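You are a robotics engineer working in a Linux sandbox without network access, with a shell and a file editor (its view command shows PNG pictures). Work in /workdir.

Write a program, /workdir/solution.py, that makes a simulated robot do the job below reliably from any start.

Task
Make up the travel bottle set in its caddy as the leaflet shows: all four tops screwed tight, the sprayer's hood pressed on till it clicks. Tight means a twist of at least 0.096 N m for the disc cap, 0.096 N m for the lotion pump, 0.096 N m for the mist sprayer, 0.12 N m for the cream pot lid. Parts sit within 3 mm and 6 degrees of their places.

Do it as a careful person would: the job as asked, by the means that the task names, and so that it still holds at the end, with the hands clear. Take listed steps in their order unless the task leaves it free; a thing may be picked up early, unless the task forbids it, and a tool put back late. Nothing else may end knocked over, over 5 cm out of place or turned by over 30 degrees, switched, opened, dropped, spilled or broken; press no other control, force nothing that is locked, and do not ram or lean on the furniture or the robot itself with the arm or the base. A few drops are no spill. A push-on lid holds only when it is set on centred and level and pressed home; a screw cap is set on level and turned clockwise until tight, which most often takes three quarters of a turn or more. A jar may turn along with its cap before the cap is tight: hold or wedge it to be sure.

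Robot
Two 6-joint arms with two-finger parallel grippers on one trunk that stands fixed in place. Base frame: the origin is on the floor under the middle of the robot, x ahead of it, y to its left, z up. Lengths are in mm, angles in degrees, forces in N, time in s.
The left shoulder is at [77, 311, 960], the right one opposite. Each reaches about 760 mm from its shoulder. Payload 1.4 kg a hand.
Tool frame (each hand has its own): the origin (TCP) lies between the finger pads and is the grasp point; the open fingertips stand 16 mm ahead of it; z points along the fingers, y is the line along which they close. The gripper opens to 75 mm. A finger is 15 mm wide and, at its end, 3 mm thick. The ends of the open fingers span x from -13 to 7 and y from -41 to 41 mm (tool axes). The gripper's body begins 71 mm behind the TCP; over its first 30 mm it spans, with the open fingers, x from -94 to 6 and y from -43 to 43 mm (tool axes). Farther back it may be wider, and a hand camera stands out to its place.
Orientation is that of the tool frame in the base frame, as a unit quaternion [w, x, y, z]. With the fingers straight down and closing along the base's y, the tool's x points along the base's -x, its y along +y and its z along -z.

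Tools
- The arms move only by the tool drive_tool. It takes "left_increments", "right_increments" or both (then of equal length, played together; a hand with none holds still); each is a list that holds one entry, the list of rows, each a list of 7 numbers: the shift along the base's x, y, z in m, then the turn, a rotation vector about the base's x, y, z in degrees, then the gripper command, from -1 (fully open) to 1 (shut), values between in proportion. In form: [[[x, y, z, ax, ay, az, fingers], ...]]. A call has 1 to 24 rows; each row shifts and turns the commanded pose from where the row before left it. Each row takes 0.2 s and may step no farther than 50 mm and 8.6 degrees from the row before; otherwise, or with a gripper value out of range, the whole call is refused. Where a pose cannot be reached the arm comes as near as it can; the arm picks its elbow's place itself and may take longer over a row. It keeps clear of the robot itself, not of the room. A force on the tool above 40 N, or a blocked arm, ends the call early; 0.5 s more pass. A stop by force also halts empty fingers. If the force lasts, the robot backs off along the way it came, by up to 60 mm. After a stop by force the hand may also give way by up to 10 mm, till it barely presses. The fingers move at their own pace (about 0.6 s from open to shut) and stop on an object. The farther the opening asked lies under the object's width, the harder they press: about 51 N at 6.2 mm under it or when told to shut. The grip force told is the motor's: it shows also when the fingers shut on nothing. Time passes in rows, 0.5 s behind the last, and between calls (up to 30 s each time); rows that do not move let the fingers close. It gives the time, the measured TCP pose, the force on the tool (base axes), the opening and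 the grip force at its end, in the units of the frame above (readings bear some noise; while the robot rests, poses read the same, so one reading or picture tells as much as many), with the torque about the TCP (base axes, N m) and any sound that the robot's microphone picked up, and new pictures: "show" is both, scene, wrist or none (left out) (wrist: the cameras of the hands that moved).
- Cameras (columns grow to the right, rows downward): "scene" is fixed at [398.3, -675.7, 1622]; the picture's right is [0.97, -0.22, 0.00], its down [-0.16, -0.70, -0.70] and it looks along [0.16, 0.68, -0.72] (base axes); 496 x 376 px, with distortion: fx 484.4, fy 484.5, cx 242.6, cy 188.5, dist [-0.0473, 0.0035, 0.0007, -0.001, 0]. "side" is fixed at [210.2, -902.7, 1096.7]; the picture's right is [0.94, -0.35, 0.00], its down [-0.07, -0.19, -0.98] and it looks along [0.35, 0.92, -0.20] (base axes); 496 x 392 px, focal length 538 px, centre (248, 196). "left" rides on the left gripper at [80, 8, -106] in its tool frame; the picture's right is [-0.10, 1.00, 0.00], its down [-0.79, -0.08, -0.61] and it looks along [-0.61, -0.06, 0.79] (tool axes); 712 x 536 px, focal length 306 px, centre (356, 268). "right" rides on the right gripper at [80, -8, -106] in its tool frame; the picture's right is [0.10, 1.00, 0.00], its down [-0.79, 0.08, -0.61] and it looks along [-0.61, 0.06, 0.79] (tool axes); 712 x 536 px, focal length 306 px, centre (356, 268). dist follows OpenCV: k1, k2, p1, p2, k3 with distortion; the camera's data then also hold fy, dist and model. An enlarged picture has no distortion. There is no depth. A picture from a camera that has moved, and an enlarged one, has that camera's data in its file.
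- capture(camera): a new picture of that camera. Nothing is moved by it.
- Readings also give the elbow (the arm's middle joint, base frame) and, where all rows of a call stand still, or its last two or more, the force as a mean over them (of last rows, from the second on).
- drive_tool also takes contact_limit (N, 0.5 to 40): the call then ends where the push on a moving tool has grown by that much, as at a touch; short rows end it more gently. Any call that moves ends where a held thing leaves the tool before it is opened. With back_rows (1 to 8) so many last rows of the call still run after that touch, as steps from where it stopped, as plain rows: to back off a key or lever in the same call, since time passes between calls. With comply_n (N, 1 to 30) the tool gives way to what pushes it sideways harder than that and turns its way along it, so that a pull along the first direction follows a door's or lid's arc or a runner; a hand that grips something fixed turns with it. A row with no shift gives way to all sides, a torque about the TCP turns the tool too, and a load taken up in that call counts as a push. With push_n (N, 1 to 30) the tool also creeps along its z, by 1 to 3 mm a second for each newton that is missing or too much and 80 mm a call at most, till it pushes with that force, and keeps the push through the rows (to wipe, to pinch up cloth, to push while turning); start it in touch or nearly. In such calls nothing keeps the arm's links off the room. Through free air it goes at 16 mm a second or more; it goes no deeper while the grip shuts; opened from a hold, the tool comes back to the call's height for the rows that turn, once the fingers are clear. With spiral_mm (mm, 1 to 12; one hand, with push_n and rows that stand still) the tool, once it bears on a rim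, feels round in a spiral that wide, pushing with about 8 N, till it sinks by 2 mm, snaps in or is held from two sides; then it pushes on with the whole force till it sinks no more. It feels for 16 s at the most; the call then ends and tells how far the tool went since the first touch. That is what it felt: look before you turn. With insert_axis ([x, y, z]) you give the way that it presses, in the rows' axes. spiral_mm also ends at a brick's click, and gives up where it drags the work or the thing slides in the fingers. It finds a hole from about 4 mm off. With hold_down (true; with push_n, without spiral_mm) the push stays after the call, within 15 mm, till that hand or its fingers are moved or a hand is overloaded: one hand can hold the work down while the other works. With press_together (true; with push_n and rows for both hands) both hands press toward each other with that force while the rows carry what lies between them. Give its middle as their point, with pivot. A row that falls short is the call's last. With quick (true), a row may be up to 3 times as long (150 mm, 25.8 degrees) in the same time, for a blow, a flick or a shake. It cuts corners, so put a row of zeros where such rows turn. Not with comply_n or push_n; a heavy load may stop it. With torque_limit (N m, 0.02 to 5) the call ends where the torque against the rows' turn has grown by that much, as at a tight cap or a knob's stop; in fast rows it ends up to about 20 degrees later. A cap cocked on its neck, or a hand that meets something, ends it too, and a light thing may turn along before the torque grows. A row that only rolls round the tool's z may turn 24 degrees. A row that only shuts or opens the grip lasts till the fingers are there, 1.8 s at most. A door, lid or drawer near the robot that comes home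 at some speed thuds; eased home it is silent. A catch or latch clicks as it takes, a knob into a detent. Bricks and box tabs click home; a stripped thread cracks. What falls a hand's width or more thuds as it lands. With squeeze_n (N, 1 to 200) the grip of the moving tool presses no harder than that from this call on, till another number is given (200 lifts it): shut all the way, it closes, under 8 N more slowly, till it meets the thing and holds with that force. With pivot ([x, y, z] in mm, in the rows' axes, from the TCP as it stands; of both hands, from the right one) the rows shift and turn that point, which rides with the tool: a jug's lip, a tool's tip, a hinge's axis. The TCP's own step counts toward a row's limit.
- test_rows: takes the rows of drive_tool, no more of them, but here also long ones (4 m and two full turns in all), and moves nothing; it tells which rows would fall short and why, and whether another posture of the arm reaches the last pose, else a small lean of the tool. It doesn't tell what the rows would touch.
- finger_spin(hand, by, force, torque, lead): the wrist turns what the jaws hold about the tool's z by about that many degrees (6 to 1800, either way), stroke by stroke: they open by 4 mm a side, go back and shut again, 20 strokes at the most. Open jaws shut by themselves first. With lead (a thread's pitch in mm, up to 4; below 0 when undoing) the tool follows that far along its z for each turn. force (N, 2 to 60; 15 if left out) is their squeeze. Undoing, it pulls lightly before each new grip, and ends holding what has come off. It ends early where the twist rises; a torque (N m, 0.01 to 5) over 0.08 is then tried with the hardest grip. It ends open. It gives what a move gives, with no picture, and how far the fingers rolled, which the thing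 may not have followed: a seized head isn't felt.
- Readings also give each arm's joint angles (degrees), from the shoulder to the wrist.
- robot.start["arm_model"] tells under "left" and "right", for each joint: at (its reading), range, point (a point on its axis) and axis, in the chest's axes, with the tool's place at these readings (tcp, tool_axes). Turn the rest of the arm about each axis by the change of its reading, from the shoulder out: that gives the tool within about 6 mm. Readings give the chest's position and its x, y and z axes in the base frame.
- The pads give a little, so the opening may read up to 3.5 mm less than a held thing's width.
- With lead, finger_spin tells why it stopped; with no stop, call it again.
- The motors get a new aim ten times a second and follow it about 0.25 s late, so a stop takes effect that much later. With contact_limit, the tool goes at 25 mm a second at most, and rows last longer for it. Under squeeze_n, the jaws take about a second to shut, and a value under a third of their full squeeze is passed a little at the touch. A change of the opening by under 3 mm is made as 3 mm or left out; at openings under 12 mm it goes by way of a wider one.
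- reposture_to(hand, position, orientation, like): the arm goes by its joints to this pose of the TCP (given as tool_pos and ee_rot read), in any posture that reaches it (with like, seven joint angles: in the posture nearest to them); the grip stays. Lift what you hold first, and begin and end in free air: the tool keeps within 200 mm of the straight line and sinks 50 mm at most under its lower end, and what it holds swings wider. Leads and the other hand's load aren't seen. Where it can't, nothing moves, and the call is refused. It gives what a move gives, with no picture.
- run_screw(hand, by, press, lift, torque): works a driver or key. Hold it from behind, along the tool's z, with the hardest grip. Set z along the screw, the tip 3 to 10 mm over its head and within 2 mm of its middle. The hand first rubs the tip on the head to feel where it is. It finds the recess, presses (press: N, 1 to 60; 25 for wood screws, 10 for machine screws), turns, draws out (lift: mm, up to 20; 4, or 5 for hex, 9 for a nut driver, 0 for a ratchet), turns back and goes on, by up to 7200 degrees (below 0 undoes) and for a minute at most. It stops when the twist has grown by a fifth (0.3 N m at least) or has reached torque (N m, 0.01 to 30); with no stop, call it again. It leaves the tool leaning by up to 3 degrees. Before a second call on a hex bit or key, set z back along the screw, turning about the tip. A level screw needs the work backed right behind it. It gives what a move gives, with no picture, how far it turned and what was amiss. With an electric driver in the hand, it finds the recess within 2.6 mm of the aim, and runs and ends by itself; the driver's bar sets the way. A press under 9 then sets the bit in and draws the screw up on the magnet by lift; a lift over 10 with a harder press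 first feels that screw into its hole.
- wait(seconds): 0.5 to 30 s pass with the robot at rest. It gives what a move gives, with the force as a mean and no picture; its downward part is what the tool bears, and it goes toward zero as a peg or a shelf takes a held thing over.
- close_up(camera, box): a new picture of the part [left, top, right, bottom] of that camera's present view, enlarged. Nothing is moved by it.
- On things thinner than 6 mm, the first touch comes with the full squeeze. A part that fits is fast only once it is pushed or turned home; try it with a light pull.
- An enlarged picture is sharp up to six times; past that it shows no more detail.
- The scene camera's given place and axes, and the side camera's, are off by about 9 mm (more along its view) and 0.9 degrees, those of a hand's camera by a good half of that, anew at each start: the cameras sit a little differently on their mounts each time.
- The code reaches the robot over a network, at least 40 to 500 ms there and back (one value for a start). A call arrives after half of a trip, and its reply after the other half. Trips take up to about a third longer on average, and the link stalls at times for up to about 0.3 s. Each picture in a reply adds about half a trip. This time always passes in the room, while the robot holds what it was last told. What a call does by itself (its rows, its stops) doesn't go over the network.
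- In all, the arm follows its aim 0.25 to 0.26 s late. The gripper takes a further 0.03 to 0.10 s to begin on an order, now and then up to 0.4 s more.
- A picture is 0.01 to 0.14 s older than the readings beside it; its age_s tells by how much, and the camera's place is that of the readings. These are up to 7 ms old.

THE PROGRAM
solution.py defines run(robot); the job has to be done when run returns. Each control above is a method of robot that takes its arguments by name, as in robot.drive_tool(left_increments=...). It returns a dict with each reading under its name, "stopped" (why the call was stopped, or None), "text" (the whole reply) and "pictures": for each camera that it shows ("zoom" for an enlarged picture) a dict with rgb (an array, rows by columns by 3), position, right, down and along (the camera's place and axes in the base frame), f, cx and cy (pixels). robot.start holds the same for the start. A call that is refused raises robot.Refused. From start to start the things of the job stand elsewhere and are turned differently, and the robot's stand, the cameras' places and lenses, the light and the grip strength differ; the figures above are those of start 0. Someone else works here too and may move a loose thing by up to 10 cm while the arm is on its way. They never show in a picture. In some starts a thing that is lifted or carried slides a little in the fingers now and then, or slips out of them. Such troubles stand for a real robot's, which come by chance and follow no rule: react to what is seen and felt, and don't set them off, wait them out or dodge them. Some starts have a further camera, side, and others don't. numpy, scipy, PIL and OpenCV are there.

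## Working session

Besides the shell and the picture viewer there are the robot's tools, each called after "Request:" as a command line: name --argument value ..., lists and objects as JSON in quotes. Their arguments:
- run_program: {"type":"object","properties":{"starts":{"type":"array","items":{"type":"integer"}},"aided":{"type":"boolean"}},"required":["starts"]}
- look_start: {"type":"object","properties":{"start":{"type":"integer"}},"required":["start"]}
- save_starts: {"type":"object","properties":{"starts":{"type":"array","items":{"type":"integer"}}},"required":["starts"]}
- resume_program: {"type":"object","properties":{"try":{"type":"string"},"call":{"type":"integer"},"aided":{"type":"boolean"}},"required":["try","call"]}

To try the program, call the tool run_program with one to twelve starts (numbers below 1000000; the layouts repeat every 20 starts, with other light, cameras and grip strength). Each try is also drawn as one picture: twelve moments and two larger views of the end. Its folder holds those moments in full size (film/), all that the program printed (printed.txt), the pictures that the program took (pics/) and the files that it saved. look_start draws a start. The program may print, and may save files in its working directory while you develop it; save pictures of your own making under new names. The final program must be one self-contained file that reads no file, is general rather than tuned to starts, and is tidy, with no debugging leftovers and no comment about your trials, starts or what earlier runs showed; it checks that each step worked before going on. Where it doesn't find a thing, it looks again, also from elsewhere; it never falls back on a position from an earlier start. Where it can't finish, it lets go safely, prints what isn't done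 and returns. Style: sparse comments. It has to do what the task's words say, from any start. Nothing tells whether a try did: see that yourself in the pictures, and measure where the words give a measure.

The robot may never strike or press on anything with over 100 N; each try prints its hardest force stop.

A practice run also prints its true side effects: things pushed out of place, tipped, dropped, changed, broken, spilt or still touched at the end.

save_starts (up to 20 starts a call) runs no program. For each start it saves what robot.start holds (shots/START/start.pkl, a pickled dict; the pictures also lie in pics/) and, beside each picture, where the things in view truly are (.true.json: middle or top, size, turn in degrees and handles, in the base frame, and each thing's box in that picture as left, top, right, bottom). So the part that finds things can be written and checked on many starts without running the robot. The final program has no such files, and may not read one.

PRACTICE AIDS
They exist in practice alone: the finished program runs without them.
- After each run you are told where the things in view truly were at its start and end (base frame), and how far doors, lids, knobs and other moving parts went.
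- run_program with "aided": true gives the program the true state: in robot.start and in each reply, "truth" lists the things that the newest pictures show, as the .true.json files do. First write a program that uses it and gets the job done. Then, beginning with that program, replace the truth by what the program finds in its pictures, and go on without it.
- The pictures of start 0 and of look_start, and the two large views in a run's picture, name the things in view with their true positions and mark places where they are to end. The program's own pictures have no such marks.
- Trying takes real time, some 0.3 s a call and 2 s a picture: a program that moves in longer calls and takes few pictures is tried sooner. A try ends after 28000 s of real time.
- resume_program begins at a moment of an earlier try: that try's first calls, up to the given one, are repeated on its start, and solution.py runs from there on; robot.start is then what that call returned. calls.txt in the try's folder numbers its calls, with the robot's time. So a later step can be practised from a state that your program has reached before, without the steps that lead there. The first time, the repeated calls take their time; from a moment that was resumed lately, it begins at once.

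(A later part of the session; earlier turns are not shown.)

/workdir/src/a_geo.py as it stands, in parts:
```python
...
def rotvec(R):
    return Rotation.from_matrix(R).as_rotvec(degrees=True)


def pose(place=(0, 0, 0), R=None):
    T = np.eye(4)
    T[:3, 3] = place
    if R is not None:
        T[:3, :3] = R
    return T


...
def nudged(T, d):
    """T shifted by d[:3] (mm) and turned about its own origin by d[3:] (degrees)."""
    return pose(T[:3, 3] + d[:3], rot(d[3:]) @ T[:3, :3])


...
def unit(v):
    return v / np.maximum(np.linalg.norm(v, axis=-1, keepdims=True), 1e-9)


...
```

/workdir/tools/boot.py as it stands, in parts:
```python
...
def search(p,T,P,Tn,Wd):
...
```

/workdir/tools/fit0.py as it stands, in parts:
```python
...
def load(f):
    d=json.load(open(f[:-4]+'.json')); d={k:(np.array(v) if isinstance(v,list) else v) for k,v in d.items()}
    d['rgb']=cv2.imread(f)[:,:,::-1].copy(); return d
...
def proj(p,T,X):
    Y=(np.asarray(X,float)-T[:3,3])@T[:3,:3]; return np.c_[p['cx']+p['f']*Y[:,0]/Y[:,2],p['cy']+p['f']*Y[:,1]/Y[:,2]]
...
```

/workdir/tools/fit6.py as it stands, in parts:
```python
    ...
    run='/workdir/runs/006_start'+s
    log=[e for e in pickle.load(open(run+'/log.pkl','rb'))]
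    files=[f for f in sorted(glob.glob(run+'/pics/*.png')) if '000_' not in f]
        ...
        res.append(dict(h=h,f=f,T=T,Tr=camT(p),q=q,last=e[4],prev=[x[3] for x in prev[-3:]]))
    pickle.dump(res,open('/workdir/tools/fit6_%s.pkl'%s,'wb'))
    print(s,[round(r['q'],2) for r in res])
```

```bash
cd /workdir/tools; cat > errm.py <<'E'
from dims import *
import kin
np.set_printoptions(precision=2,suppress=True,linewidth=220)
S=kin.S
def screws(h,q):
    m=S['arm_model'][h]; R=np.eye(3); t=np.zeros(3); o=[]
    for i in range(7):
        if i==2: continue
        a=unit(np.array(m['axis'][i],float)); p=np.array(m['point'][i])
        o.append((R@a,R@p+t+[0,0,960]))
        Ri=rot(a*(q[i]-m['at'][i])); t=R@(p-Ri@p)+t; R=R@Ri
    return o
def design(r,opts):
    h=r['h']; q=r['last'][h+'_joint angles']; sc=screws(h,q); c=r['Tr'][:3,3]; R=r['Tr'][:3,:3]
    J=np.array([np.r_[np.cross(a,c-p)*np.pi/180,a] for a,p in sc]).T
    cols=[J]; pr=[2]*6
    M=np.zeros((6,6)); M[:3,:3]=R; M[3:,3:]=R; cols.append(M); pr+=[4]*3+[.5]*3
    tcp=np.array(r['last'][h+'_tool_pos']); W=sc[4][1]; 
    # masses: link1, link2, wrist, hand
    pts=[((sc[1][1]+sc[2][1])/2,1.0,2),((sc[2][1]+sc[3][1])/2,.8,3),((sc[3][1]+sc[4][1])/2,.4,4),(W+(tcp-W)*.45,1.0,6)]
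    tau=np.array([sum(np.cross(P-p,[0,0,-9.81*m])@a/1000 for P,m,k in pts if j<k) for j,(a,p) in enumerate(sc)])
    if 'g' in opts: cols.append((J*tau)[:,1:5]); pr+=[.2,.3,1,1]
    if 'b' in opts:
        qs=[np.array(x[h+'_joint angles'])[[0,1,3,4,5,6]] for x in r['prev']]
        d=np.sign(qs[-1]-qs[-2]) if len(qs)>1 else np.zeros(6)
        cols.append(J*d); pr+=[.2]*6
    if 's' in opts:
        qq=np.array(q)[[0,1,3,4,5,6]]-[20,30,85,35,90,0]; cols.append(J*qq/100); pr+=[1]*6
    if 'B' in opts:
        B=np.eye(6); B[:3,3:]=np.cross(np.eye(3),c-[60,300 if h=='left' else -300,960]).T*np.pi/180; cols.append(B); pr+=[2]*3+[.3]*3
    if 'l' in opts:
        L=np.zeros((6,3))
        for k in range(3): L[:3,k]=unit(sc[k+2][1]-sc[k+1][1])
        cols.append(L); pr+=[1]*3
    return np.hstack(cols),np.array(pr)
if __name__=='__main__':
  for opts in sys.argv[1:]:
    al=[];loo=[]
    for s in '0 1 2 5 8 9 15 16'.split():
        RS=pickle.load(open('fit6_%s.pkl'%s,'rb'))
        for h in ('left','right'):
            R=[r for r in RS if r['h']==h and r['q']>.7]; A=[design(r,opts)[0] for r in R]; pr=design(R[0],opts)[1]; y=[gap(r['T'],r['Tr']) for r in R]
            w=np.array([1/.3]*3+[1/.06]*3)
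            def fit(ix):
                Aa=np.vstack([A[i]*w[:,None] for i in ix]); ya=np.concatenate([y[i]*w for i in ix]); return np.linalg.solve(Aa.T@Aa+np.diag(1/pr**2),Aa.T@ya)
            x=fit(range(len(R))); e=np.array([y[i]-A[i]@x for i in range(len(R))]); al.append(e)
            loo.append(np.array([y[i]-A[i]@fit([j for j in range(len(R)) if j!=i]) for i in range(len(R))]))
            if 'v' in opts: print(s,h[0],x,e.std(0))
    print(opts,'rms',np.sqrt((np.vstack(al)**2).mean(0)),'loo',np.sqrt((np.vstack(loo)**2).mean(0)))
E
python errm.py - g gb gs gB gl gbsBl gv
```

```text
- rms [1.15 1.93 1.48 0.16 0.13 0.16] loo [1.61 2.5  1.68 0.21 0.15 0.18]
g rms [1.02 1.88 1.02 0.16 0.15 0.17] loo [1.52 2.51 1.27 0.21 0.21 0.2 ]
gb rms [0.93 1.48 0.95 0.15 0.16 0.13] loo [1.5  2.12 1.35 0.25 0.24 0.19]
gs rms [0.73 1.19 0.81 0.14 0.14 0.18] loo [1.12 1.6  1.21 0.22 0.22 0.27]
gB rms [0.38 0.64 0.27 0.05 0.06 0.14] loo [0.65 0.93 0.42 0.08 0.09 0.17]
gl rms [0.7  1.71 0.55 0.15 0.08 0.17] loo [1.06 2.34 0.85 0.21 0.14 0.19]
gbsBl rms [0.24 0.26 0.21 0.04 0.05 0.05] loo [0.53 0.49 0.44 0.08 0.1  0.11]
0 l [ 0.08  1.91 -2.69  2.27  0.77  0.5   2.2   6.32 -3.32  0.24  0.11  0.1  -0.06  0.19  0.4  -0.73] [0.85 1.88 0.82 0.11 0.15 0.18]
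0 r [-0.47  3.61 -3.31  4.29  0.44 -3.21 -0.19 -0.46 -1.24  0.    0.54 -0.03 -0.11 -0.06  0.62 -0.64] [1.18 3.   1.32 0.17 0.18 0.18]
1 l [ 0.48  2.9  -3.77  3.27  1.12 -5.2   1.35  2.53  6.21  0.8  -0.08  0.33 -0.09  0.22  0.45 -0.52] [1.36 2.06 1.24 0.08 0.2  0.14]
1 r [ 0.07 -3.03  1.46 -2.77 -0.3   1.92 -0.37 -4.68 -5.72 -0.07  0.02  0.27  0.14  0.19  0.25  0.17] [0.62 1.25 0.85 0.14 0.1  0.16]
2 l [ 0.68  2.67 -3.53  2.93  2.   -0.61  5.6   3.41 -3.31 -0.08  0.13 -0.16 -0.11  0.27  0.43 -1.31] [1.25 2.24 1.35 0.12 0.22 0.18]
2 r [-1.14  1.86 -1.3   2.77 -1.38  0.45 -2.63  4.14  2.25 -0.33  0.41  0.43 -0.05 -0.11  0.5  -0.4 ] [0.97 2.4  1.03 0.19 0.15 0.19]
5 l [-0.    1.21 -2.28  1.63  0.35  0.73 -1.96 -2.58  6.49 -0.36 -0.24 -0.22 -0.03  0.21  0.41 -0.38] [0.55 1.31 0.6  0.11 0.12 0.15]
5 r [-0.38  0.38  1.46  1.39 -0.32 -2.12 -4.27  4.24 -8.23  0.29  0.11  0.07  0.05 -0.49  0.6  -0.07] [0.56 1.24 0.77 0.09 0.1  0.21]
8 l [-0.4   0.61 -2.21  1.1  -0.33  2.23 -0.46 -1.58 -4.52 -0.01 -0.19 -0.28 -0.03  0.34  0.16 -0.26] [0.51 1.31 0.43 0.09 0.09 0.16]
8 r [-1.13  4.41 -4.29  5.64 -0.73 -0.4  -1.94 -5.33  6.17 -0.29 -0.01  0.35 -0.15 -0.01  0.35 -0.37] [1.16 3.57 1.46 0.17 0.23 0.18]
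9 l [ 0.6  -1.82 -0.06 -2.01  1.33  1.4   1.55 -0.46 12.18  0.58 -0.04 -0.14  0.09  0.32  0.22  0.43] [0.71 0.78 0.61 0.13 0.1  0.13]
9 r [ 0.19 -2.01  0.92 -1.91  0.38  0.11 -1.68  0.91 -9.19 -0.05  0.1   0.13  0.08  0.17  0.28 -0.18] [0.49 0.89 0.85 0.23 0.12 0.21]
15 l [-0.83 -2.41  0.88 -2.65 -2.27  0.21 -2.29 -3.24  1.92 -0.56  0.07  0.26  0.1   0.27  0.17  0.28] [0.85 1.14 1.01 0.16 0.12 0.13]
15 r [-0.84  0.29 -1.07  0.92 -1.14  1.62 -2.59  0.7  -2.81 -0.08  0.01  0.19 -0.    0.15  0.3  -0.32] [0.62 1.17 0.79 0.18 0.05 0.17]
16 l [ 0.21 -3.91  2.57 -4.12 -0.56 -2.16 -1.11 -0.86  3.41 -0.46 -0.15  0.16  0.17  0.16  0.17  0.34] [1.26 1.68 1.31 0.19 0.18 0.14]
16 r [ 0.43 -3.34  1.49 -3.3   0.09  0.04  0.51 -1.02 -0.46  0.15  0.2   0.18  0.14  0.27  0.13  0.07] [0.8  1.67 1.15 0.21 0.14 0.17]
gv rms [1.02 1.88 1.02 0.16 0.15 0.17] loo [1.52 2.51 1.27 0.21 0.21 0.2 ]
```

```bash
cd /workdir/tools; python errm.py B Bl Bb Bs gBl gBb gBs Bv
```

```text
B rms [0.49 0.7  0.34 0.07 0.12 0.15] loo [0.8  1.03 0.52 0.1  0.15 0.17]
Bl rms [0.35 0.63 0.26 0.07 0.12 0.15] loo [0.63 0.97 0.42 0.09 0.14 0.17]
Bb rms [0.34 0.3  0.29 0.05 0.11 0.07] loo [0.65 0.48 0.53 0.1  0.18 0.11]
Bs rms [0.33 0.62 0.29 0.05 0.06 0.12] loo [0.6  0.94 0.45 0.07 0.1  0.18]
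gBl rms [0.32 0.63 0.25 0.05 0.05 0.14] loo [0.6  0.96 0.4  0.08 0.09 0.17]
gBb rms [0.26 0.26 0.24 0.04 0.05 0.05] loo [0.49 0.43 0.4  0.08 0.1  0.09]
gBs rms [0.33 0.6  0.24 0.05 0.05 0.11] loo [0.61 0.93 0.42 0.07 0.09 0.17]
0 l [ 0.37  0.63  0.75  1.58  0.67  0.81  0.24  5.84 -5.41  0.25  0.23  0.22  9.99  1.22  0.95 -0.13 -0.65 -0.01] [0.57 0.69 0.27 0.06 0.12 0.15]
0 r [ 0.13  0.52  0.85  3.06  0.1  -2.7   0.83 -1.16 -3.67 -0.07  0.16 -0.07 16.18  0.41  1.49 -0.15 -0.61  0.  ] [0.42 0.79 0.26 0.07 0.14 0.14]
1 l [ 0.17  0.06  0.75  2.39  1.22 -5.49  0.57  1.6   2.83  0.57 -0.22  0.23 12.12 -6.29  1.58 -0.02  0.19 -0.  ] [0.6  0.74 0.22 0.06 0.11 0.12]
1 r [-0.22  0.53  0.56 -2.61 -0.72  1.87 -0.94 -4.25 -4.82  0.04  0.09  0.3  -8.64 -1.53  3.76 -0.14 -0.66 -0.01] [0.3  0.64 0.4  0.07 0.13 0.15]
2 l [ 0.7   0.46  1.44  1.96  1.96 -0.43  4.12  2.63 -6.6  -0.17  0.06 -0.05 13.86 -2.74  0.65 -0.23 -0.85 -0.02] [0.52 0.65 0.23 0.07 0.12 0.13]
2 r [-0.31  0.61  1.    1.88 -1.74  1.27 -1.35  3.19  1.03 -0.29  0.01  0.16 11.74 -4.2   2.29 -0.02 -0.81 -0.01] [0.34 0.65 0.41 0.09 0.13 0.16]
5 l [ 0.12  0.77  0.35  1.22  0.28  0.84 -3.   -2.34  4.81 -0.3  -0.19 -0.22  6.    0.08  0.11 -0.12 -0.69 -0.  ] [0.48 0.7  0.26 0.05 0.13 0.14]
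5 r [-0.17  0.51  0.97  0.51 -0.71 -1.71 -3.96  2.8  -9.18  0.33 -0.01 -0.11  5.95 -0.18  5.36 -0.15 -0.49 -0.  ] [0.36 0.66 0.44 0.05 0.13 0.18]
8 l [-0.07  0.24  0.47  0.87 -0.36  2.49 -1.87 -1.22 -5.71  0.04 -0.05 -0.19  4.82  2.49 -0.71 -0.13 -0.43  0.  ] [0.53 0.71 0.28 0.08 0.1  0.16]
8 r [-0.39  0.24  0.36  4.39 -0.67  0.33 -1.11 -6.33  3.37 -0.36 -0.2   0.06 18.42  0.37 -0.14  0.13 -0.19 -0.01] [0.55 0.83 0.45 0.03 0.11 0.17]
9 l [ 0.42  0.28  0.59 -2.01  1.51  1.13  2.61  0.12 13.06  0.7  -0.14 -0.3  -6.09 -1.1   2.   -0.2  -0.31 -0.01] [0.6  0.75 0.29 0.07 0.11 0.14]
9 r [ 0.01  1.    1.   -2.2  -0.23  0.27 -2.26  0.78 -8.57  0.07  0.11  0.12 -5.16 -1.44  4.65 -0.11 -1.26  0.  ] [0.45 0.66 0.4  0.08 0.13 0.16]
15 l [-0.79  0.78  0.5  -2.5  -2.61  0.27 -1.56 -2.41  3.31 -0.35  0.14  0.13 -8.24  2.83  1.88  0.15 -0.88  0.02] [0.57 0.59 0.25 0.06 0.11 0.12]
15 r [-0.41  0.81  0.65  0.45 -1.71  2.16 -2.02  0.39 -3.2  -0.02 -0.29  0.04  3.99 -3.64  2.36 -0.18 -0.94 -0.01] [0.42 0.7  0.35 0.07 0.11 0.13]
16 l [  0.     0.69   0.77  -3.91  -0.71  -2.31   0.86  -0.19   5.81  -0.23  -0.25  -0.03 -13.26   1.07   3.51  -0.03  -0.93  -0.  ] [0.58 0.68 0.33 0.07 0.1  0.14]
16 r [ -0.03   0.74   0.48  -3.09  -0.41  -0.17  -0.22  -0.67   0.78   0.27   0.29   0.3  -10.97  -1.     3.99  -0.15  -0.84  -0.  ] [0.47 0.72 0.47 0.08 0.1  0.15]
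Bv rms [0.49 0.7  0.34 0.07 0.12 0.15] loo [0.8  1.03 0.52 0.1  0.15 0.17]
```

```bash
cd /workdir/tools; sed -i 's/pr+=\[2\]\*3+\[.3\]\*3/pr+=[15,6,6]+[.05]*3/' errm.py; python errm.py gBb gBbl gBbs; python errm.py gBbv | cut -c1-230
```

```text
gBb rms [0.27 0.29 0.3  0.1  0.06 0.08] loo [0.54 0.51 0.49 0.19 0.11 0.13]
gBbl rms [0.26 0.28 0.27 0.1  0.06 0.08] loo [0.56 0.54 0.5  0.19 0.11 0.14]
gBbs rms [0.26 0.29 0.27 0.09 0.05 0.07] loo [0.57 0.56 0.51 0.17 0.12 0.15]
0 l [ 0.25 -0.36 -0.5   2.06  0.66  0.63  0.31  6.77 -5.24  0.04  0.32  0.17  0.03  0.16  0.33  0.08 -0.15  0.01  0.   -0.   -0.1  -0.02  9.83  0.51 -2.39  0.02 -0.08 -0.  ] [0.24 0.23 0.22 0.09 0.05 0.07]
0 r [ 0.12 -0.23  0.06  3.26  0.32 -2.73  0.73 -1.02 -3.6  -0.27  0.22 -0.12  0.01  0.12  0.4   0.51 -0.12  0.02 -0.03 -0.   -0.06 -0.   16.83  1.16 -0.62 -0.12 -0.15  0.  ] [0.26 0.32 0.32 0.08 0.06 0.08]
1 l [ 0.01 -0.28 -0.48  2.62  1.14 -5.52  0.99  2.31  2.84  0.52 -0.25  0.24  0.03  0.21  0.22  0.59 -0.14 -0.01 -0.01 -0.   -0.02 -0.03 12.22 -7.37 -1.19 -0.03  0.01 -0.  ] [0.28 0.31 0.18 0.03 0.04 0.04]
1 r [-0.27 -0.47 -0.24 -2.37 -0.49  1.8  -1.02 -3.94 -4.64 -0.12  0.15  0.28  0.04  0.11  0.35  0.27 -0.11  0.   -0.03 -0.   -0.07 -0.01 -8.58 -0.81  1.51 -0.13 -0.16 -0.  ] [0.22 0.27 0.31 0.09 0.05 0.08]
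2 l [ 0.58 -0.81  0.1   2.47  1.94 -0.54  4.32  3.53 -6.5  -0.41  0.12 -0.03  0.03  0.2   0.28 -0.1  -0.13  0.   -0.01 -0.   -0.11  0.01 14.14 -3.6  -2.62 -0.   -0.09 -0.  ] [0.21 0.27 0.19 0.11 0.05 0.08]
2 r [-0.3  -0.46  0.42  2.09 -1.54  1.24 -1.33  3.32  1.01 -0.45  0.02  0.15  0.03  0.07  0.45  0.15 -0.11  0.03 -0.01  0.02 -0.08 -0.04 12.4  -3.81 -0.07 -0.11 -0.18 -0.  ] [0.31 0.19 0.41 0.11 0.06 0.09]
5 l [-0.01 -0.42 -0.49  1.82  0.26  0.81 -2.55 -1.24  4.95 -0.55 -0.17 -0.14  0.05  0.06  0.41  0.19 -0.13 -0.   -0.03 -0.02 -0.1   0.    5.95 -0.74 -4.18  0.03 -0.09  0.  ] [0.29 0.39 0.24 0.08 0.03 0.08]
5 r [-0.23 -0.26  1.54  0.49 -0.51 -1.93 -3.84  2.42 -9.33  0.17 -0.01 -0.01  0.05 -0.14  0.39  0.62 -0.11 -0.01 -0.    0.   -0.01 -0.02  6.17  0.99  4.77 -0.12 -0.13 -0.  ] [0.45 0.2  0.44 0.08 0.08 0.12]
8 l [-0.2  -0.71 -0.79  1.53 -0.41  2.45 -1.46  0.31 -5.69 -0.11 -0.03 -0.17  0.05  0.14  0.21  0.11 -0.15  0.    0.02  0.01 -0.08 -0.02  4.4   1.89 -5.32  0.01 -0.06  0.  ] [0.22 0.24 0.16 0.08 0.05 0.08]
8 r [-0.28 -0.1  -1.3   4.8  -0.73  0.59 -1.23 -5.31  3.24 -0.47 -0.21 -0.07  0.01  0.23  0.27  0.54 -0.15  0.02 -0.01 -0.   -0.05 -0.06 18.66 -0.76 -3.53  0.   -0.05 -0.  ] [0.22 0.27 0.33 0.04 0.05 0.05]
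9 l [ 0.28 -0.21 -0.85 -1.78  1.35  1.16  2.99  0.41 13.19  0.58 -0.11 -0.28  0.03  0.2   0.29  0.38 -0.16  0.02  0.04  0.06 -0.03 -0.05 -6.76 -1.52  0.35 -0.02 -0.05 -0.  ] [0.27 0.28 0.2  0.08 0.05 0.07]
9 r [-0.01  0.39 -0.76 -2.23  0.14  0.05 -1.96  0.08 -8.1  -0.13  0.11  0.19 -0.03  0.31  0.32  0.03 -0.11  0.04 -0.02  0.03 -0.09 -0.02 -5.52 -0.91  5.54 -0.18 -0.27 -0.  ] [0.29 0.28 0.33 0.18 0.09 0.12]
15 l [-0.92 -0.05 -1.56 -2.1  -2.43  0.13 -1.29 -2.02  3.8  -0.54  0.14  0.16  0.01  0.32  0.27 -0.12 -0.12  0.04 -0.01 -0.   -0.1  -0.01 -8.95  1.97 -0.15  0.15 -0.14  0.  ] [0.31 0.37 0.23 0.1  0.03 0.09]
15 r [-0.42  0.1  -0.82  0.6  -1.35  2.08 -1.95  0.16 -3.01 -0.19 -0.22  0.05 -0.01  0.25  0.33  0.07 -0.11  0.07 -0.02  0.01 -0.08 -0.02  4.31 -3.08  1.24 -0.16 -0.21 -0.  ] [0.21 0.2  0.38 0.13 0.04 0.08]
16 l [ -0.16  -0.29  -1.34  -3.35  -0.62  -2.43   1.38   0.74   6.23  -0.44  -0.25   0.02   0.02   0.31   0.22  -0.22  -0.15   0.03  -0.02  -0.03  -0.12  -0.01 -14.3    0.03   0.6    0.08  -0.12   0.  ] [0.23 0.37 0.22 0.1  0.03 0
16 r [ -0.06   0.13  -1.06  -2.78  -0.07  -0.28  -0.24  -0.47   0.97   0.08   0.38   0.33  -0.01   0.23   0.31   0.19  -0.12   0.08  -0.01   0.03  -0.08  -0.01 -11.33  -0.31   2.14  -0.13  -0.19  -0.  ] [0.23 0.28 0.37 0.12 0.06 0
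gBbv rms [0.27 0.29 0.3  0.1  0.06 0.08] loo [0.54 0.51 0.49 0.19 0.11 0.13]
```

```bash
cd /workdir; ls runs/006_start0/pics/*.png | xargs -n1 basename | tr '\n' ' '; cat > /tmp/v.py <<'E'
import cv2,numpy as np,glob
fs=[f for f in sorted(glob.glob('/workdir/runs/006_start0/pics/*.png')) if '000_' not in f]
ims=[(255*(cv2.imread(f)/255.)**.55).astype('u1') for f in fs[10:14]]
cv2.imwrite('/tmp/a.png',np.vstack([np.hstack(ims[:2]),np.hstack(ims[2:])]))
E
python /tmp/v.py
```

```text
000_left.png 000_right.png 000_scene.png 000_side.png 004_left.png 006_left.png 009_left.png 011_left.png 014_left.png 016_left.png 019_left.png 021_left.png 024_left.png 026_left.png 030_left.png 032_left.png 035_left.png 036_zoom.png 040_right.png 042_right.png 045_right.png 048_right.png 050_right.png 053_right.png 055_right.png 058_right.png 060_right.png 063_right.png 067_right.png 069_right.png 072_right.png 073_zoom.png 075_scene.png 
```

View /tmp/a.png

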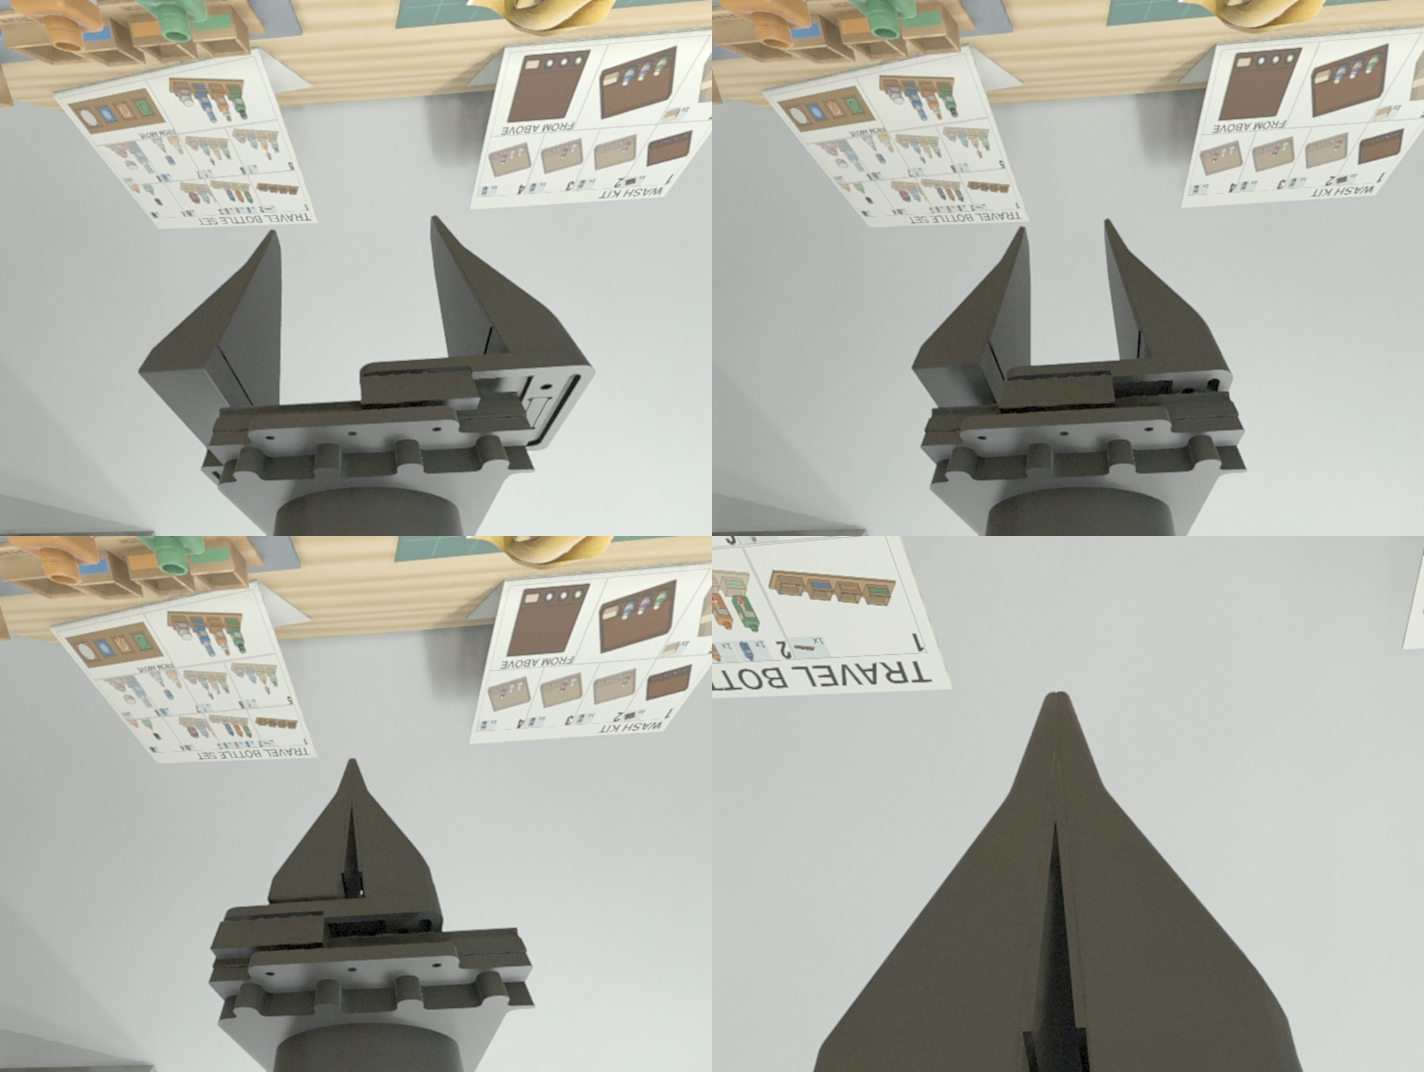

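```bash
cd /workdir/tools; sed -i 's/pr+=\[15,6,6\]+\[.05\]\*3/pr+=[15,6,6]+[.5]*3/' errm.py; cat > fing0.py <<'E'
from errm import *
def quat(q): return Rotation.from_quat([q[1],q[2],q[3],q[0]]).as_matrix()
def mounts():
    out=[]
    for s in '0 1 2 5 8 9 15 16'.split():
        RS=pickle.load(open('/workdir/tools/fit6_%s.pkl'%s,'rb')); run='/workdir/runs/006_start'+s
        log=pickle.load(open(run+'/log.pkl','rb')); files=[f for f in sorted(glob.glob(run+'/pics/*.png')) if '000_' not in f]; pics=[e for e in log if e[0]=='pic']
        for h,k0 in (('left',10),('right',24)):
            R=[r for r in RS if r['h']==h and r['q']>.7]; A=[design(r,'gBb')[0] for r in R]; pr=design(R[0],'gBb')[1]; y=[gap(r['T'],r['Tr']) for r in R]
            w=np.array([1/.3]*3+[1/.06]*3); Aa=np.vstack([a*w[:,None] for a in A]); ya=np.concatenate([v*w for v in y]); H=Aa.T@Aa+np.diag(1/pr**2); x=np.linalg.solve(H,Aa.T@ya)
            l=R[0]['last']; M=inv(pose(l[h+'_tool_pos'],quat(l[h+'_ee_rot'])))@R[0]['Tr']
            out.append(dict(s=s,h=h,M0=M,M=M@pose(x[6:9],rot(x[9:12])),C=np.linalg.inv(H)[6:12,6:12],files=files[k0:k0+3],op=[e[4][h+'_opening'] for e in pics[k0:k0+3]]))
    return out
if __name__=='__main__':
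    MS=mounts(); pickle.dump(MS,open('mounts.pkl','wb'))
    for m in MS: print(m['s'],m['h'],m['M0'][:3,3],rotvec(m['M0'][:3,:3]),gap(m['M'],m['M0']),np.sqrt(np.diag(m['C'])),m['op'])
    s=7; r1=[];r2=[]
    for m in MS[::3][:5]:
        p=load(m['files'][1]); o=m['op'][1]/2
        ys=np.arange(-5,45,1/s); zs=np.arange(25,-65,-1/s); Y,Z=np.meshgrid(ys,zs)
        for r,P in ((r1,np.c_[6+0*Y.ravel(),o+Y.ravel(),Z.ravel()]),(r2,np.c_[5-Y.ravel(),o+0*Y.ravel(),Z.ravel()])):
            u=proj(p,m['M'],P).astype('f4').reshape(Y.shape+(2,))-.5; im=cv2.remap(p['rgb'],u[...,0],u[...,1],cv2.INTER_CUBIC); im=(255*(im/255.)**.55).astype('u1')
            for z in range(-60,21,10):
                cv2.putText(im,str(z),(0,(25-z)*s+3),0,.35,(255,0,0))
                for y in range(0,45,5): cv2.circle(im,((y+5)*s,(25-z)*s),1,(255,0,0),-1)
            r.append(im)
    cv2.imwrite('/tmp/a.png',np.vstack([np.hstack(r1),np.hstack(r2)])[:,:,::-1])
E
python fing0.py
```

```text
0 left [  79.66    7.75 -106.62] [-28.43 -31.35  91.72] [-2.15  0.17 -8.36 -0.33  0.15 -0.06] [1.04 0.65 0.34 0.07 0.29 0.37] [74.7, 37.6, 0.0]
0 right [  79.75   -7.52 -106.03] [-30.58 -27.62  81.11] [ 2.71  0.33 -2.61 -0.07 -0.2  -0.21] [1.04 0.64 0.32 0.06 0.29 0.37] [75.0, 38.0, 0.0]
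1 left [  79.      7.92 -107.11] [-28.42 -31.33  91.97] [-3.61  0.61  0.9  -0.    0.51  0.35] [1.04 0.67 0.34 0.07 0.29 0.37] [75.1, 38.0, 0.0]
1 right [  79.42   -8.11 -106.11] [-30.57 -27.74  81.27] [ 5.45 -1.7  -1.68 -0.24 -0.02  0.15] [1.03 0.64 0.32 0.06 0.29 0.37] [75.1, 38.0, 0.0]
2 left [  79.8     7.88 -107.21] [-28.33 -31.17  91.79] [ 0.84  4.44 -7.29  0.01 -0.22 -0.11] [1.04 0.66 0.34 0.07 0.29 0.37] [75.0, 38.1, 0.0]
2 right [  79.45   -7.78 -105.85] [-30.53 -27.66  81.25] [-3.73 -1.17 -1.67 -0.1  -0.36  0.11] [1.03 0.64 0.31 0.06 0.29 0.37] [75.0, 38.1, 0.0]
5 left [  79.05    8.57 -107.05] [-28.46 -31.42  91.86] [-1.75 -2.65  4.62  0.31 -0.37  0.01] [1.04 0.67 0.33 0.07 0.29 0.37] [75.0, 38.0, 0.0]
5 right [  79.42   -8.27 -106.  ] [-30.71 -27.7   81.15] [ 3.12 -4.27 -9.31  0.1   0.31  0.03] [1.04 0.81 0.33 0.08 0.29 0.37] [74.6, 37.6, 0.0]
8 left [  79.02    7.66 -107.05] [-28.35 -31.5   91.81] [ 3.41 -1.11 -4.71  0.16  0.01 -0.13] [1.04 0.67 0.34 0.07 0.29 0.37] [75.1, 38.0, 0.0]
8 right [  80.13   -8.32 -105.88] [-30.6  -27.72  81.04] [ 1.92 -1.49  5.7   0.15 -0.49  0.06] [1.04 0.66 0.32 0.07 0.29 0.37] [75.1, 38.0, 0.0]
9 left [  79.68    7.88 -107.28] [-28.47 -31.37  91.91] [-8.86  2.26 10.06  0.24  0.72 -0.16] [1.07 0.8  0.37 0.08 0.29 0.37] [75.0, 38.1, 0.0]
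9 right [  79.11   -7.63 -106.22] [-30.56 -27.73  81.26] [ 4.07 -2.67 -7.17 -0.14  0.01  0.09] [1.04 0.65 0.32 0.06 0.29 0.37] [75.0, 38.1, 0.0]
15 left [  79.38    7.74 -107.37] [-28.51 -31.39  91.72] [-0.81 -1.25  3.8  -0.14 -0.39  0.02] [1.04 0.66 0.34 0.07 0.29 0.37] [74.8, 37.8, 0.0]
15 right [  79.26   -7.69 -105.8 ] [-30.55 -27.81  81.12] [ 1.05 -2.24 -3.05  0.19 -0.11  0.21] [1.04 0.64 0.32 0.06 0.29 0.37] [74.5, 37.6, 0.0]
16 left [  79.28    7.94 -107.14] [-28.46 -31.39  91.83] [-4.56  0.94  4.26  0.26 -0.23  0.12] [1.04 0.67 0.34 0.07 0.29 0.37] [74.9, 37.8, 0.0]
16 right [  79.61   -8.18 -106.04] [-30.58 -27.8   81.1 ] [-0.64 -0.44  0.59 -0.44  0.22  0.01] [1.04 0.64 0.31 0.06 0.29 0.37] [74.9, 37.8, 0.0]
```

View /tmp/a.png

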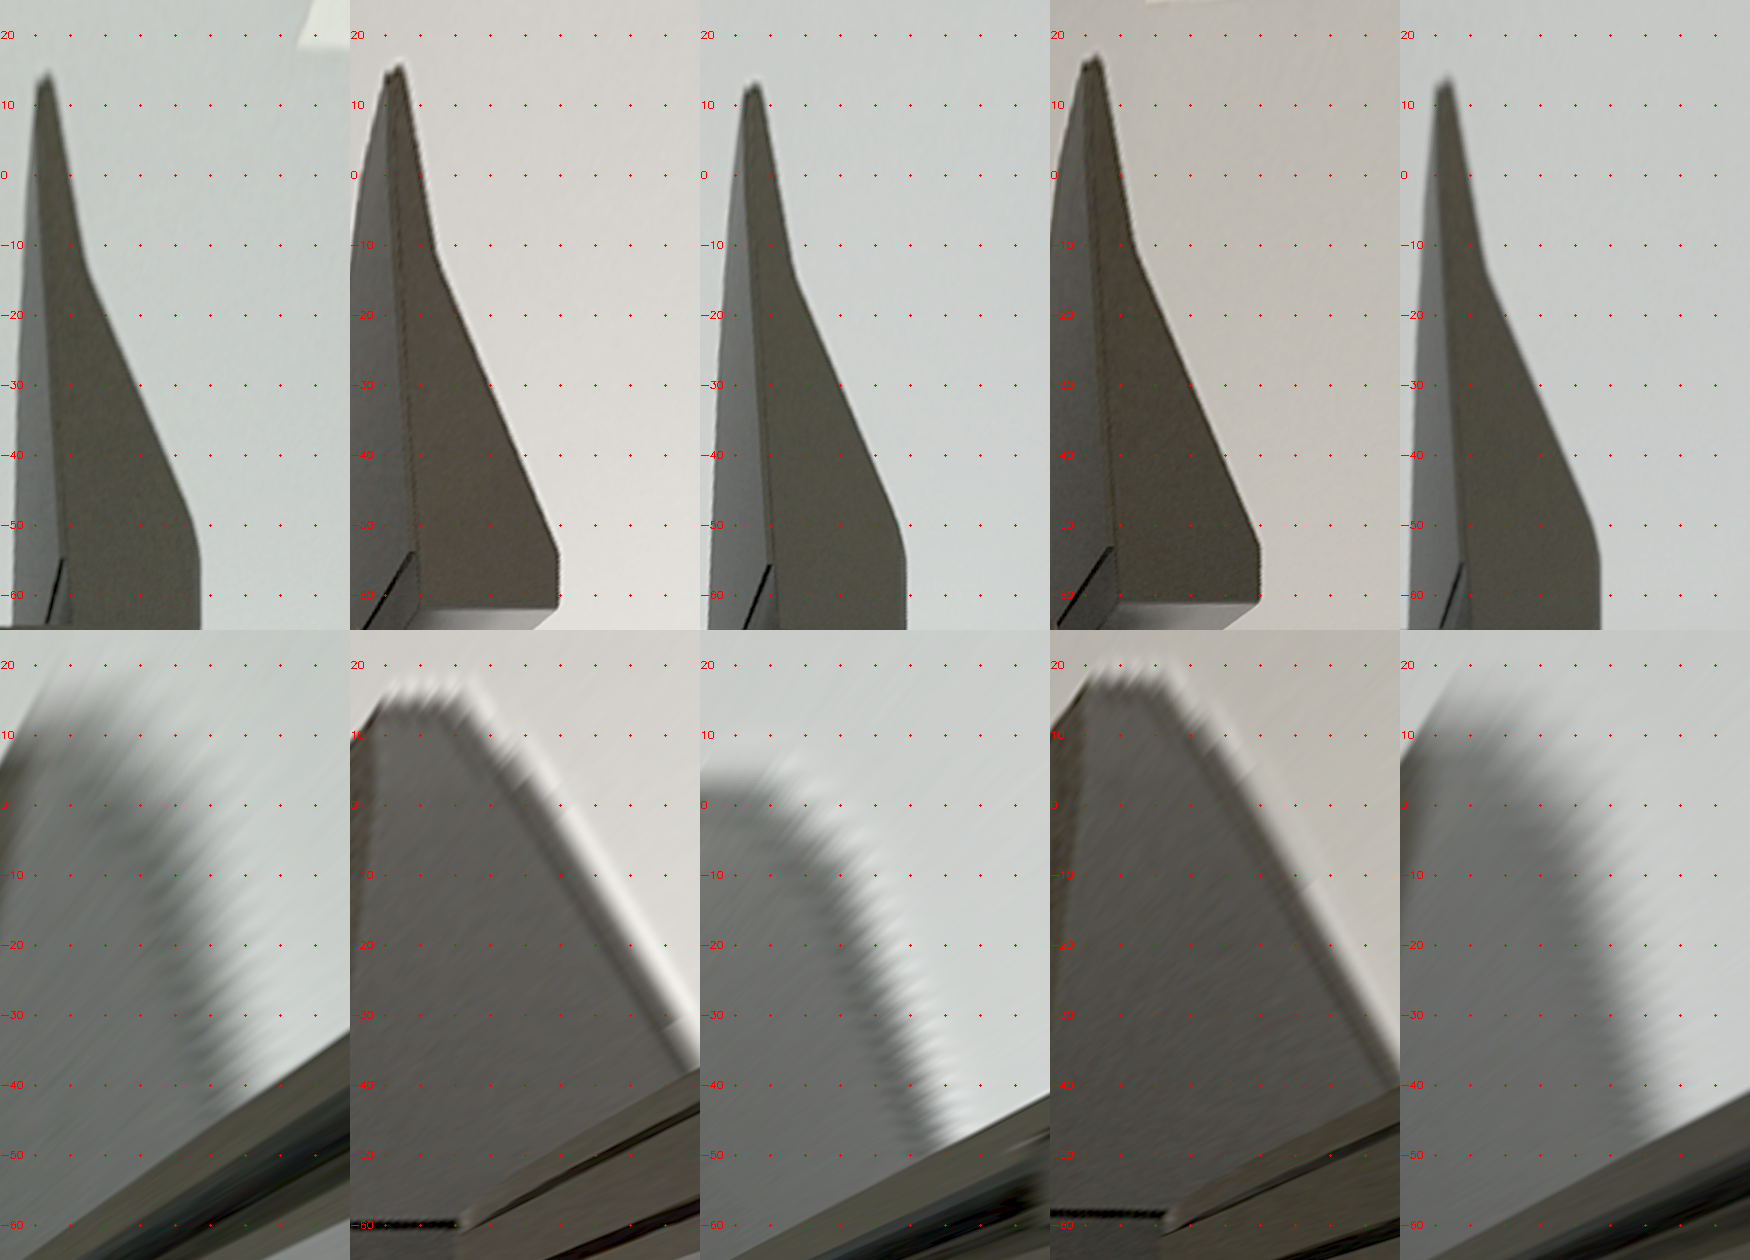

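```bash
cd /workdir/tools; cat > fing1.py <<'E'
from fing0 import *
from scipy.optimize import least_squares
MS=pickle.load(open('mounts.pkl','rb'))
RS=pickle.load(open('fit6_0.pkl','rb'))
for r in RS[:5]:
    l=r['last'];h=r['h']; M=inv(pose(l[h+'_tool_pos'],quat(l[h+'_ee_rot'])))@r['Tr']; print(M[:3,3],rotvec(M[:3,:3]))
F0=dict(t0=2.7,t1=6.8,t2=7.8,t3=20.5,xb0=-6,yb0=0,xb1=-40,yb1=1.5,zt=15.3,xf=6)
def fedges(F,o):
    P=[];T=[]
    for s in (1,-1):
        for a,b,n in [((6,F['t0'],14),(6,F['t1'],-11),14),((F['xf'],F['t2'],-15),(F['xf'],F['t3'],-45),14),((F['xb0'],F['yb0'],13),(F['xb1'],F['yb1'],-30),14),((6,1,F['zt']),(6,2,F['zt']),3)]:
            if a[0]<0 and o<15: continue
            a=np.array(a,float);b=np.array(b,float); Q=np.linspace(a,b,n)+[0,o,0]; P.append(Q*[1,s,1]); T.append(np.tile(unit(b-a)*[1,s,1],(n,1)))
    return np.vstack(P),np.vstack(T)
if __name__=='__main__':
    keys=list(F0); F=dict(F0)
    for m in MS: m['p']=[load(f) for f in m['files']]; m['E']=m['M'].copy()
    for Wd in (6,4,3,2,2):
        H=np.zeros((len(keys)+6*16,)*2); b=np.zeros(len(H)); al=[]
        for j,k in enumerate(keys): H[j,j]+=.3; b[j]+=.3*(F[k]-F0[k])
        for i,m in enumerate(MS):
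            ix=np.r_[np.arange(len(keys)),len(keys)+6*i+np.arange(6)]; R=m['M'][:3,:3]; B=np.kron(np.eye(2),R); Pi=np.linalg.inv(B@m['C']@B.T*2); c=ix[-6:]
            H[np.ix_(c,c)]+=Pi; b[c]+=Pi@gap(m['E'],m['M'])
            for p,op,op0 in zip(m['p'],m['op'],(75,38,0)):
                P,Tn=fedges(F,op0/2); e,n,w=search(p,m['E'],P,Tn,Wd); r=((proj(p,m['E'],P)-e)*n).sum(1); a,z=jac(p,m['E'],P,n)
                Jd=np.array([((fedges({**F,k:F[k]+1e-3},op0/2)[0]-P)*a).sum(1)/1e-3 for k in keys]).T
                J=np.c_[Jd,-a,-np.cross(P-m['E'][:3,3],a)*np.pi/180]; ww=w/(1+(r/(Wd/3))**2); H[np.ix_(ix,ix)]+=J.T@(J*ww[:,None]); b[ix]+=J.T@(ww*r); al.append(np.abs(r))
        x=-np.linalg.solve(H,b)
        for j,k in enumerate(keys): F[k]+=x[j]
        for i,m in enumerate(MS): m['E']=nudged(m['E'],x[len(keys)+6*i:][:6])
        print(Wd,np.median(np.concatenate(al)).round(2),{k:round(float(v),2) for k,v in F.items()})
    for m in MS: print(m['s'],m['h'],gap(m['E'],m['M']),gap(m['E'],m['M0']))
    print(np.mean([gap(m['E'],m['M0']) for m in MS],0),np.std([gap(m['E'],m['M0']) for m in MS],0))
    pickle.dump((F,[m['E'] for m in MS]),open('fing.pkl','wb'))
E
python fing1.py
```

```text
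[  79.66    7.75 -106.62] [-28.43 -31.35  91.72]
[  79.46    7.12 -106.64] [-28.34 -31.25  91.71]
[  79.96    7.48 -106.55] [-28.55 -31.24  91.67]
[  79.66    7.68 -106.74] [-28.39 -31.41  91.63]
[  79.48    7.81 -106.87] [-28.48 -31.29  91.77]
6 1.42 {'t0': 1.41, 't1': 5.88, 't2': 5.87, 't3': 18.47, 'xb0': -5.51, 'yb0': -0.62, 'xb1': -44.24, 'yb1': 1.39, 'zt': 11.0, 'xf': 6.61}
4 0.43 {'t0': 1.18, 't1': 5.8, 't2': 5.86, 't3': 18.36, 'xb0': -5.53, 'yb0': -0.6, 'xb1': -44.31, 'yb1': 1.37, 'zt': 10.78, 'xf': 6.59}
3 0.43 {'t0': 1.15, 't1': 5.78, 't2': 5.87, 't3': 18.33, 'xb0': -5.63, 'yb0': -0.58, 'xb1': -44.21, 'yb1': 1.36, 'zt': 10.79, 'xf': 6.6}
2 0.41 {'t0': 1.18, 't1': 5.8, 't2': 5.88, 't3': 18.33, 'xb0': -5.73, 'yb0': -0.57, 'xb1': -44.09, 'yb1': 1.35, 'zt': 10.93, 'xf': 6.65}
2 0.4 {'t0': 1.17, 't1': 5.79, 't2': 5.87, 't3': 18.32, 'xb0': -5.78, 'yb0': -0.57, 'xb1': -44.06, 'yb1': 1.35, 'zt': 10.93, 'xf': 6.65}
0 left [-0.92 -0.23 -0.74 -0.04 -0.09 -0.05] [-3.07 -0.06 -9.1  -0.37  0.07 -0.11]
0 right [-1.75 -0.33 -1.36  0.11 -0.12 -0.07] [ 0.95 -0.   -3.97  0.04 -0.31 -0.28]
1 left [-0.47 -1.49 -0.3  -0.03 -0.09 -0.7 ] [-4.08 -0.88  0.6  -0.02  0.42 -0.36]
1 right [-1.7   0.14 -1.63  0.04 -0.09 -0.15] [ 3.75 -1.55 -3.31 -0.2  -0.12  0.  ]
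2 left [-1.64 -1.25 -0.74 -0.05 -0.18 -0.31] [-0.8   3.19 -8.04 -0.03 -0.41 -0.42]
2 right [-1.66  1.51 -1.95 -0.01 -0.11  0.48] [-5.38  0.34 -3.62 -0.12 -0.47  0.6 ]
5 left [-0.84 -1.72 -0.32 -0.   -0.08 -0.35] [-2.59 -4.36  4.29  0.31 -0.44 -0.34]
5 right [-1.94  0.75 -2.87  0.05 -0.05 -0.02] [  1.19  -3.52 -12.18   0.16   0.26   0.01]
8 left [-0.68  0.07 -0.07 -0.06 -0.08 -0.03] [ 2.74 -1.04 -4.79  0.11 -0.07 -0.15]
8 right [-2.03  1.71 -1.91  0.05 -0.13  0.54] [-0.11  0.22  3.79  0.2  -0.61  0.6 ]
9 left [-1.17 -1.44 -0.24 -0.05 -0.11 -0.45] [-10.03   0.82   9.82   0.19   0.61  -0.61]
9 right [-1.95 -0.07 -2.27  0.03 -0.1  -0.08] [ 2.11 -2.74 -9.44 -0.11 -0.1   0.01]
15 left [-0.99  0.04 -0.24 -0.04 -0.09  0.17] [-1.81 -1.21  3.56 -0.18 -0.48  0.19]
15 right [-1.45 -0.01 -2.42 -0.01 -0.05 -0.11] [-0.4  -2.24 -5.47  0.19 -0.15  0.1 ]
16 left [-0.66 -0.02 -0.26 -0.04 -0.08  0.13] [-5.22  0.92  4.    0.22 -0.31  0.25]
16 right [-1.56  0.88 -1.28  0.04 -0.09  0.18] [-2.21  0.45 -0.7  -0.4   0.13  0.19]
[-1.56 -0.73 -2.16 -0.   -0.12 -0.02] [3.43 1.82 5.92 0.21 0.34 0.33]
```

```bash
cd /workdir/tools; cat > /tmp/v.py <<'E'
import sys; sys.path.insert(0,'/workdir/tools')
import os; os.chdir('/workdir/tools')
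from fing1 import *
F,Es=pickle.load(open('fing.pkl','rb')); out=[]
for i in (3,6):
  row=[]
  for f,op in zip(MS[i]['files'][::2],(75,0)):
    p=load(f); sc=4; im=cv2.resize((255*(p['rgb']/255.)**.55).astype('u1'),None,fx=sc,fy=sc,interpolation=cv2.INTER_CUBIC)
    for FF,E,col in ((F,Es[i],(255,0,0)),(F0,MS[i]['M'],(0,200,0))):
      for q in proj(p,E,fedges(FF,op/2)[0])*sc-.5: cv2.circle(im,(int(q[0]*16),int(q[1]*16)),24,col,-1,cv2.LINE_AA,4)
    row.append(im[200*sc:370*sc,(170 if op else 270)*sc:(540 if op else 440)*sc])
  out.append(np.hstack(row))
cv2.imwrite('/tmp/a.png',cv2.resize(np.vstack(out)[:,:,::-1],None,fx=.85,fy=.85))
E
python /tmp/v.py >/dev/null
```

```text
(no output)
```

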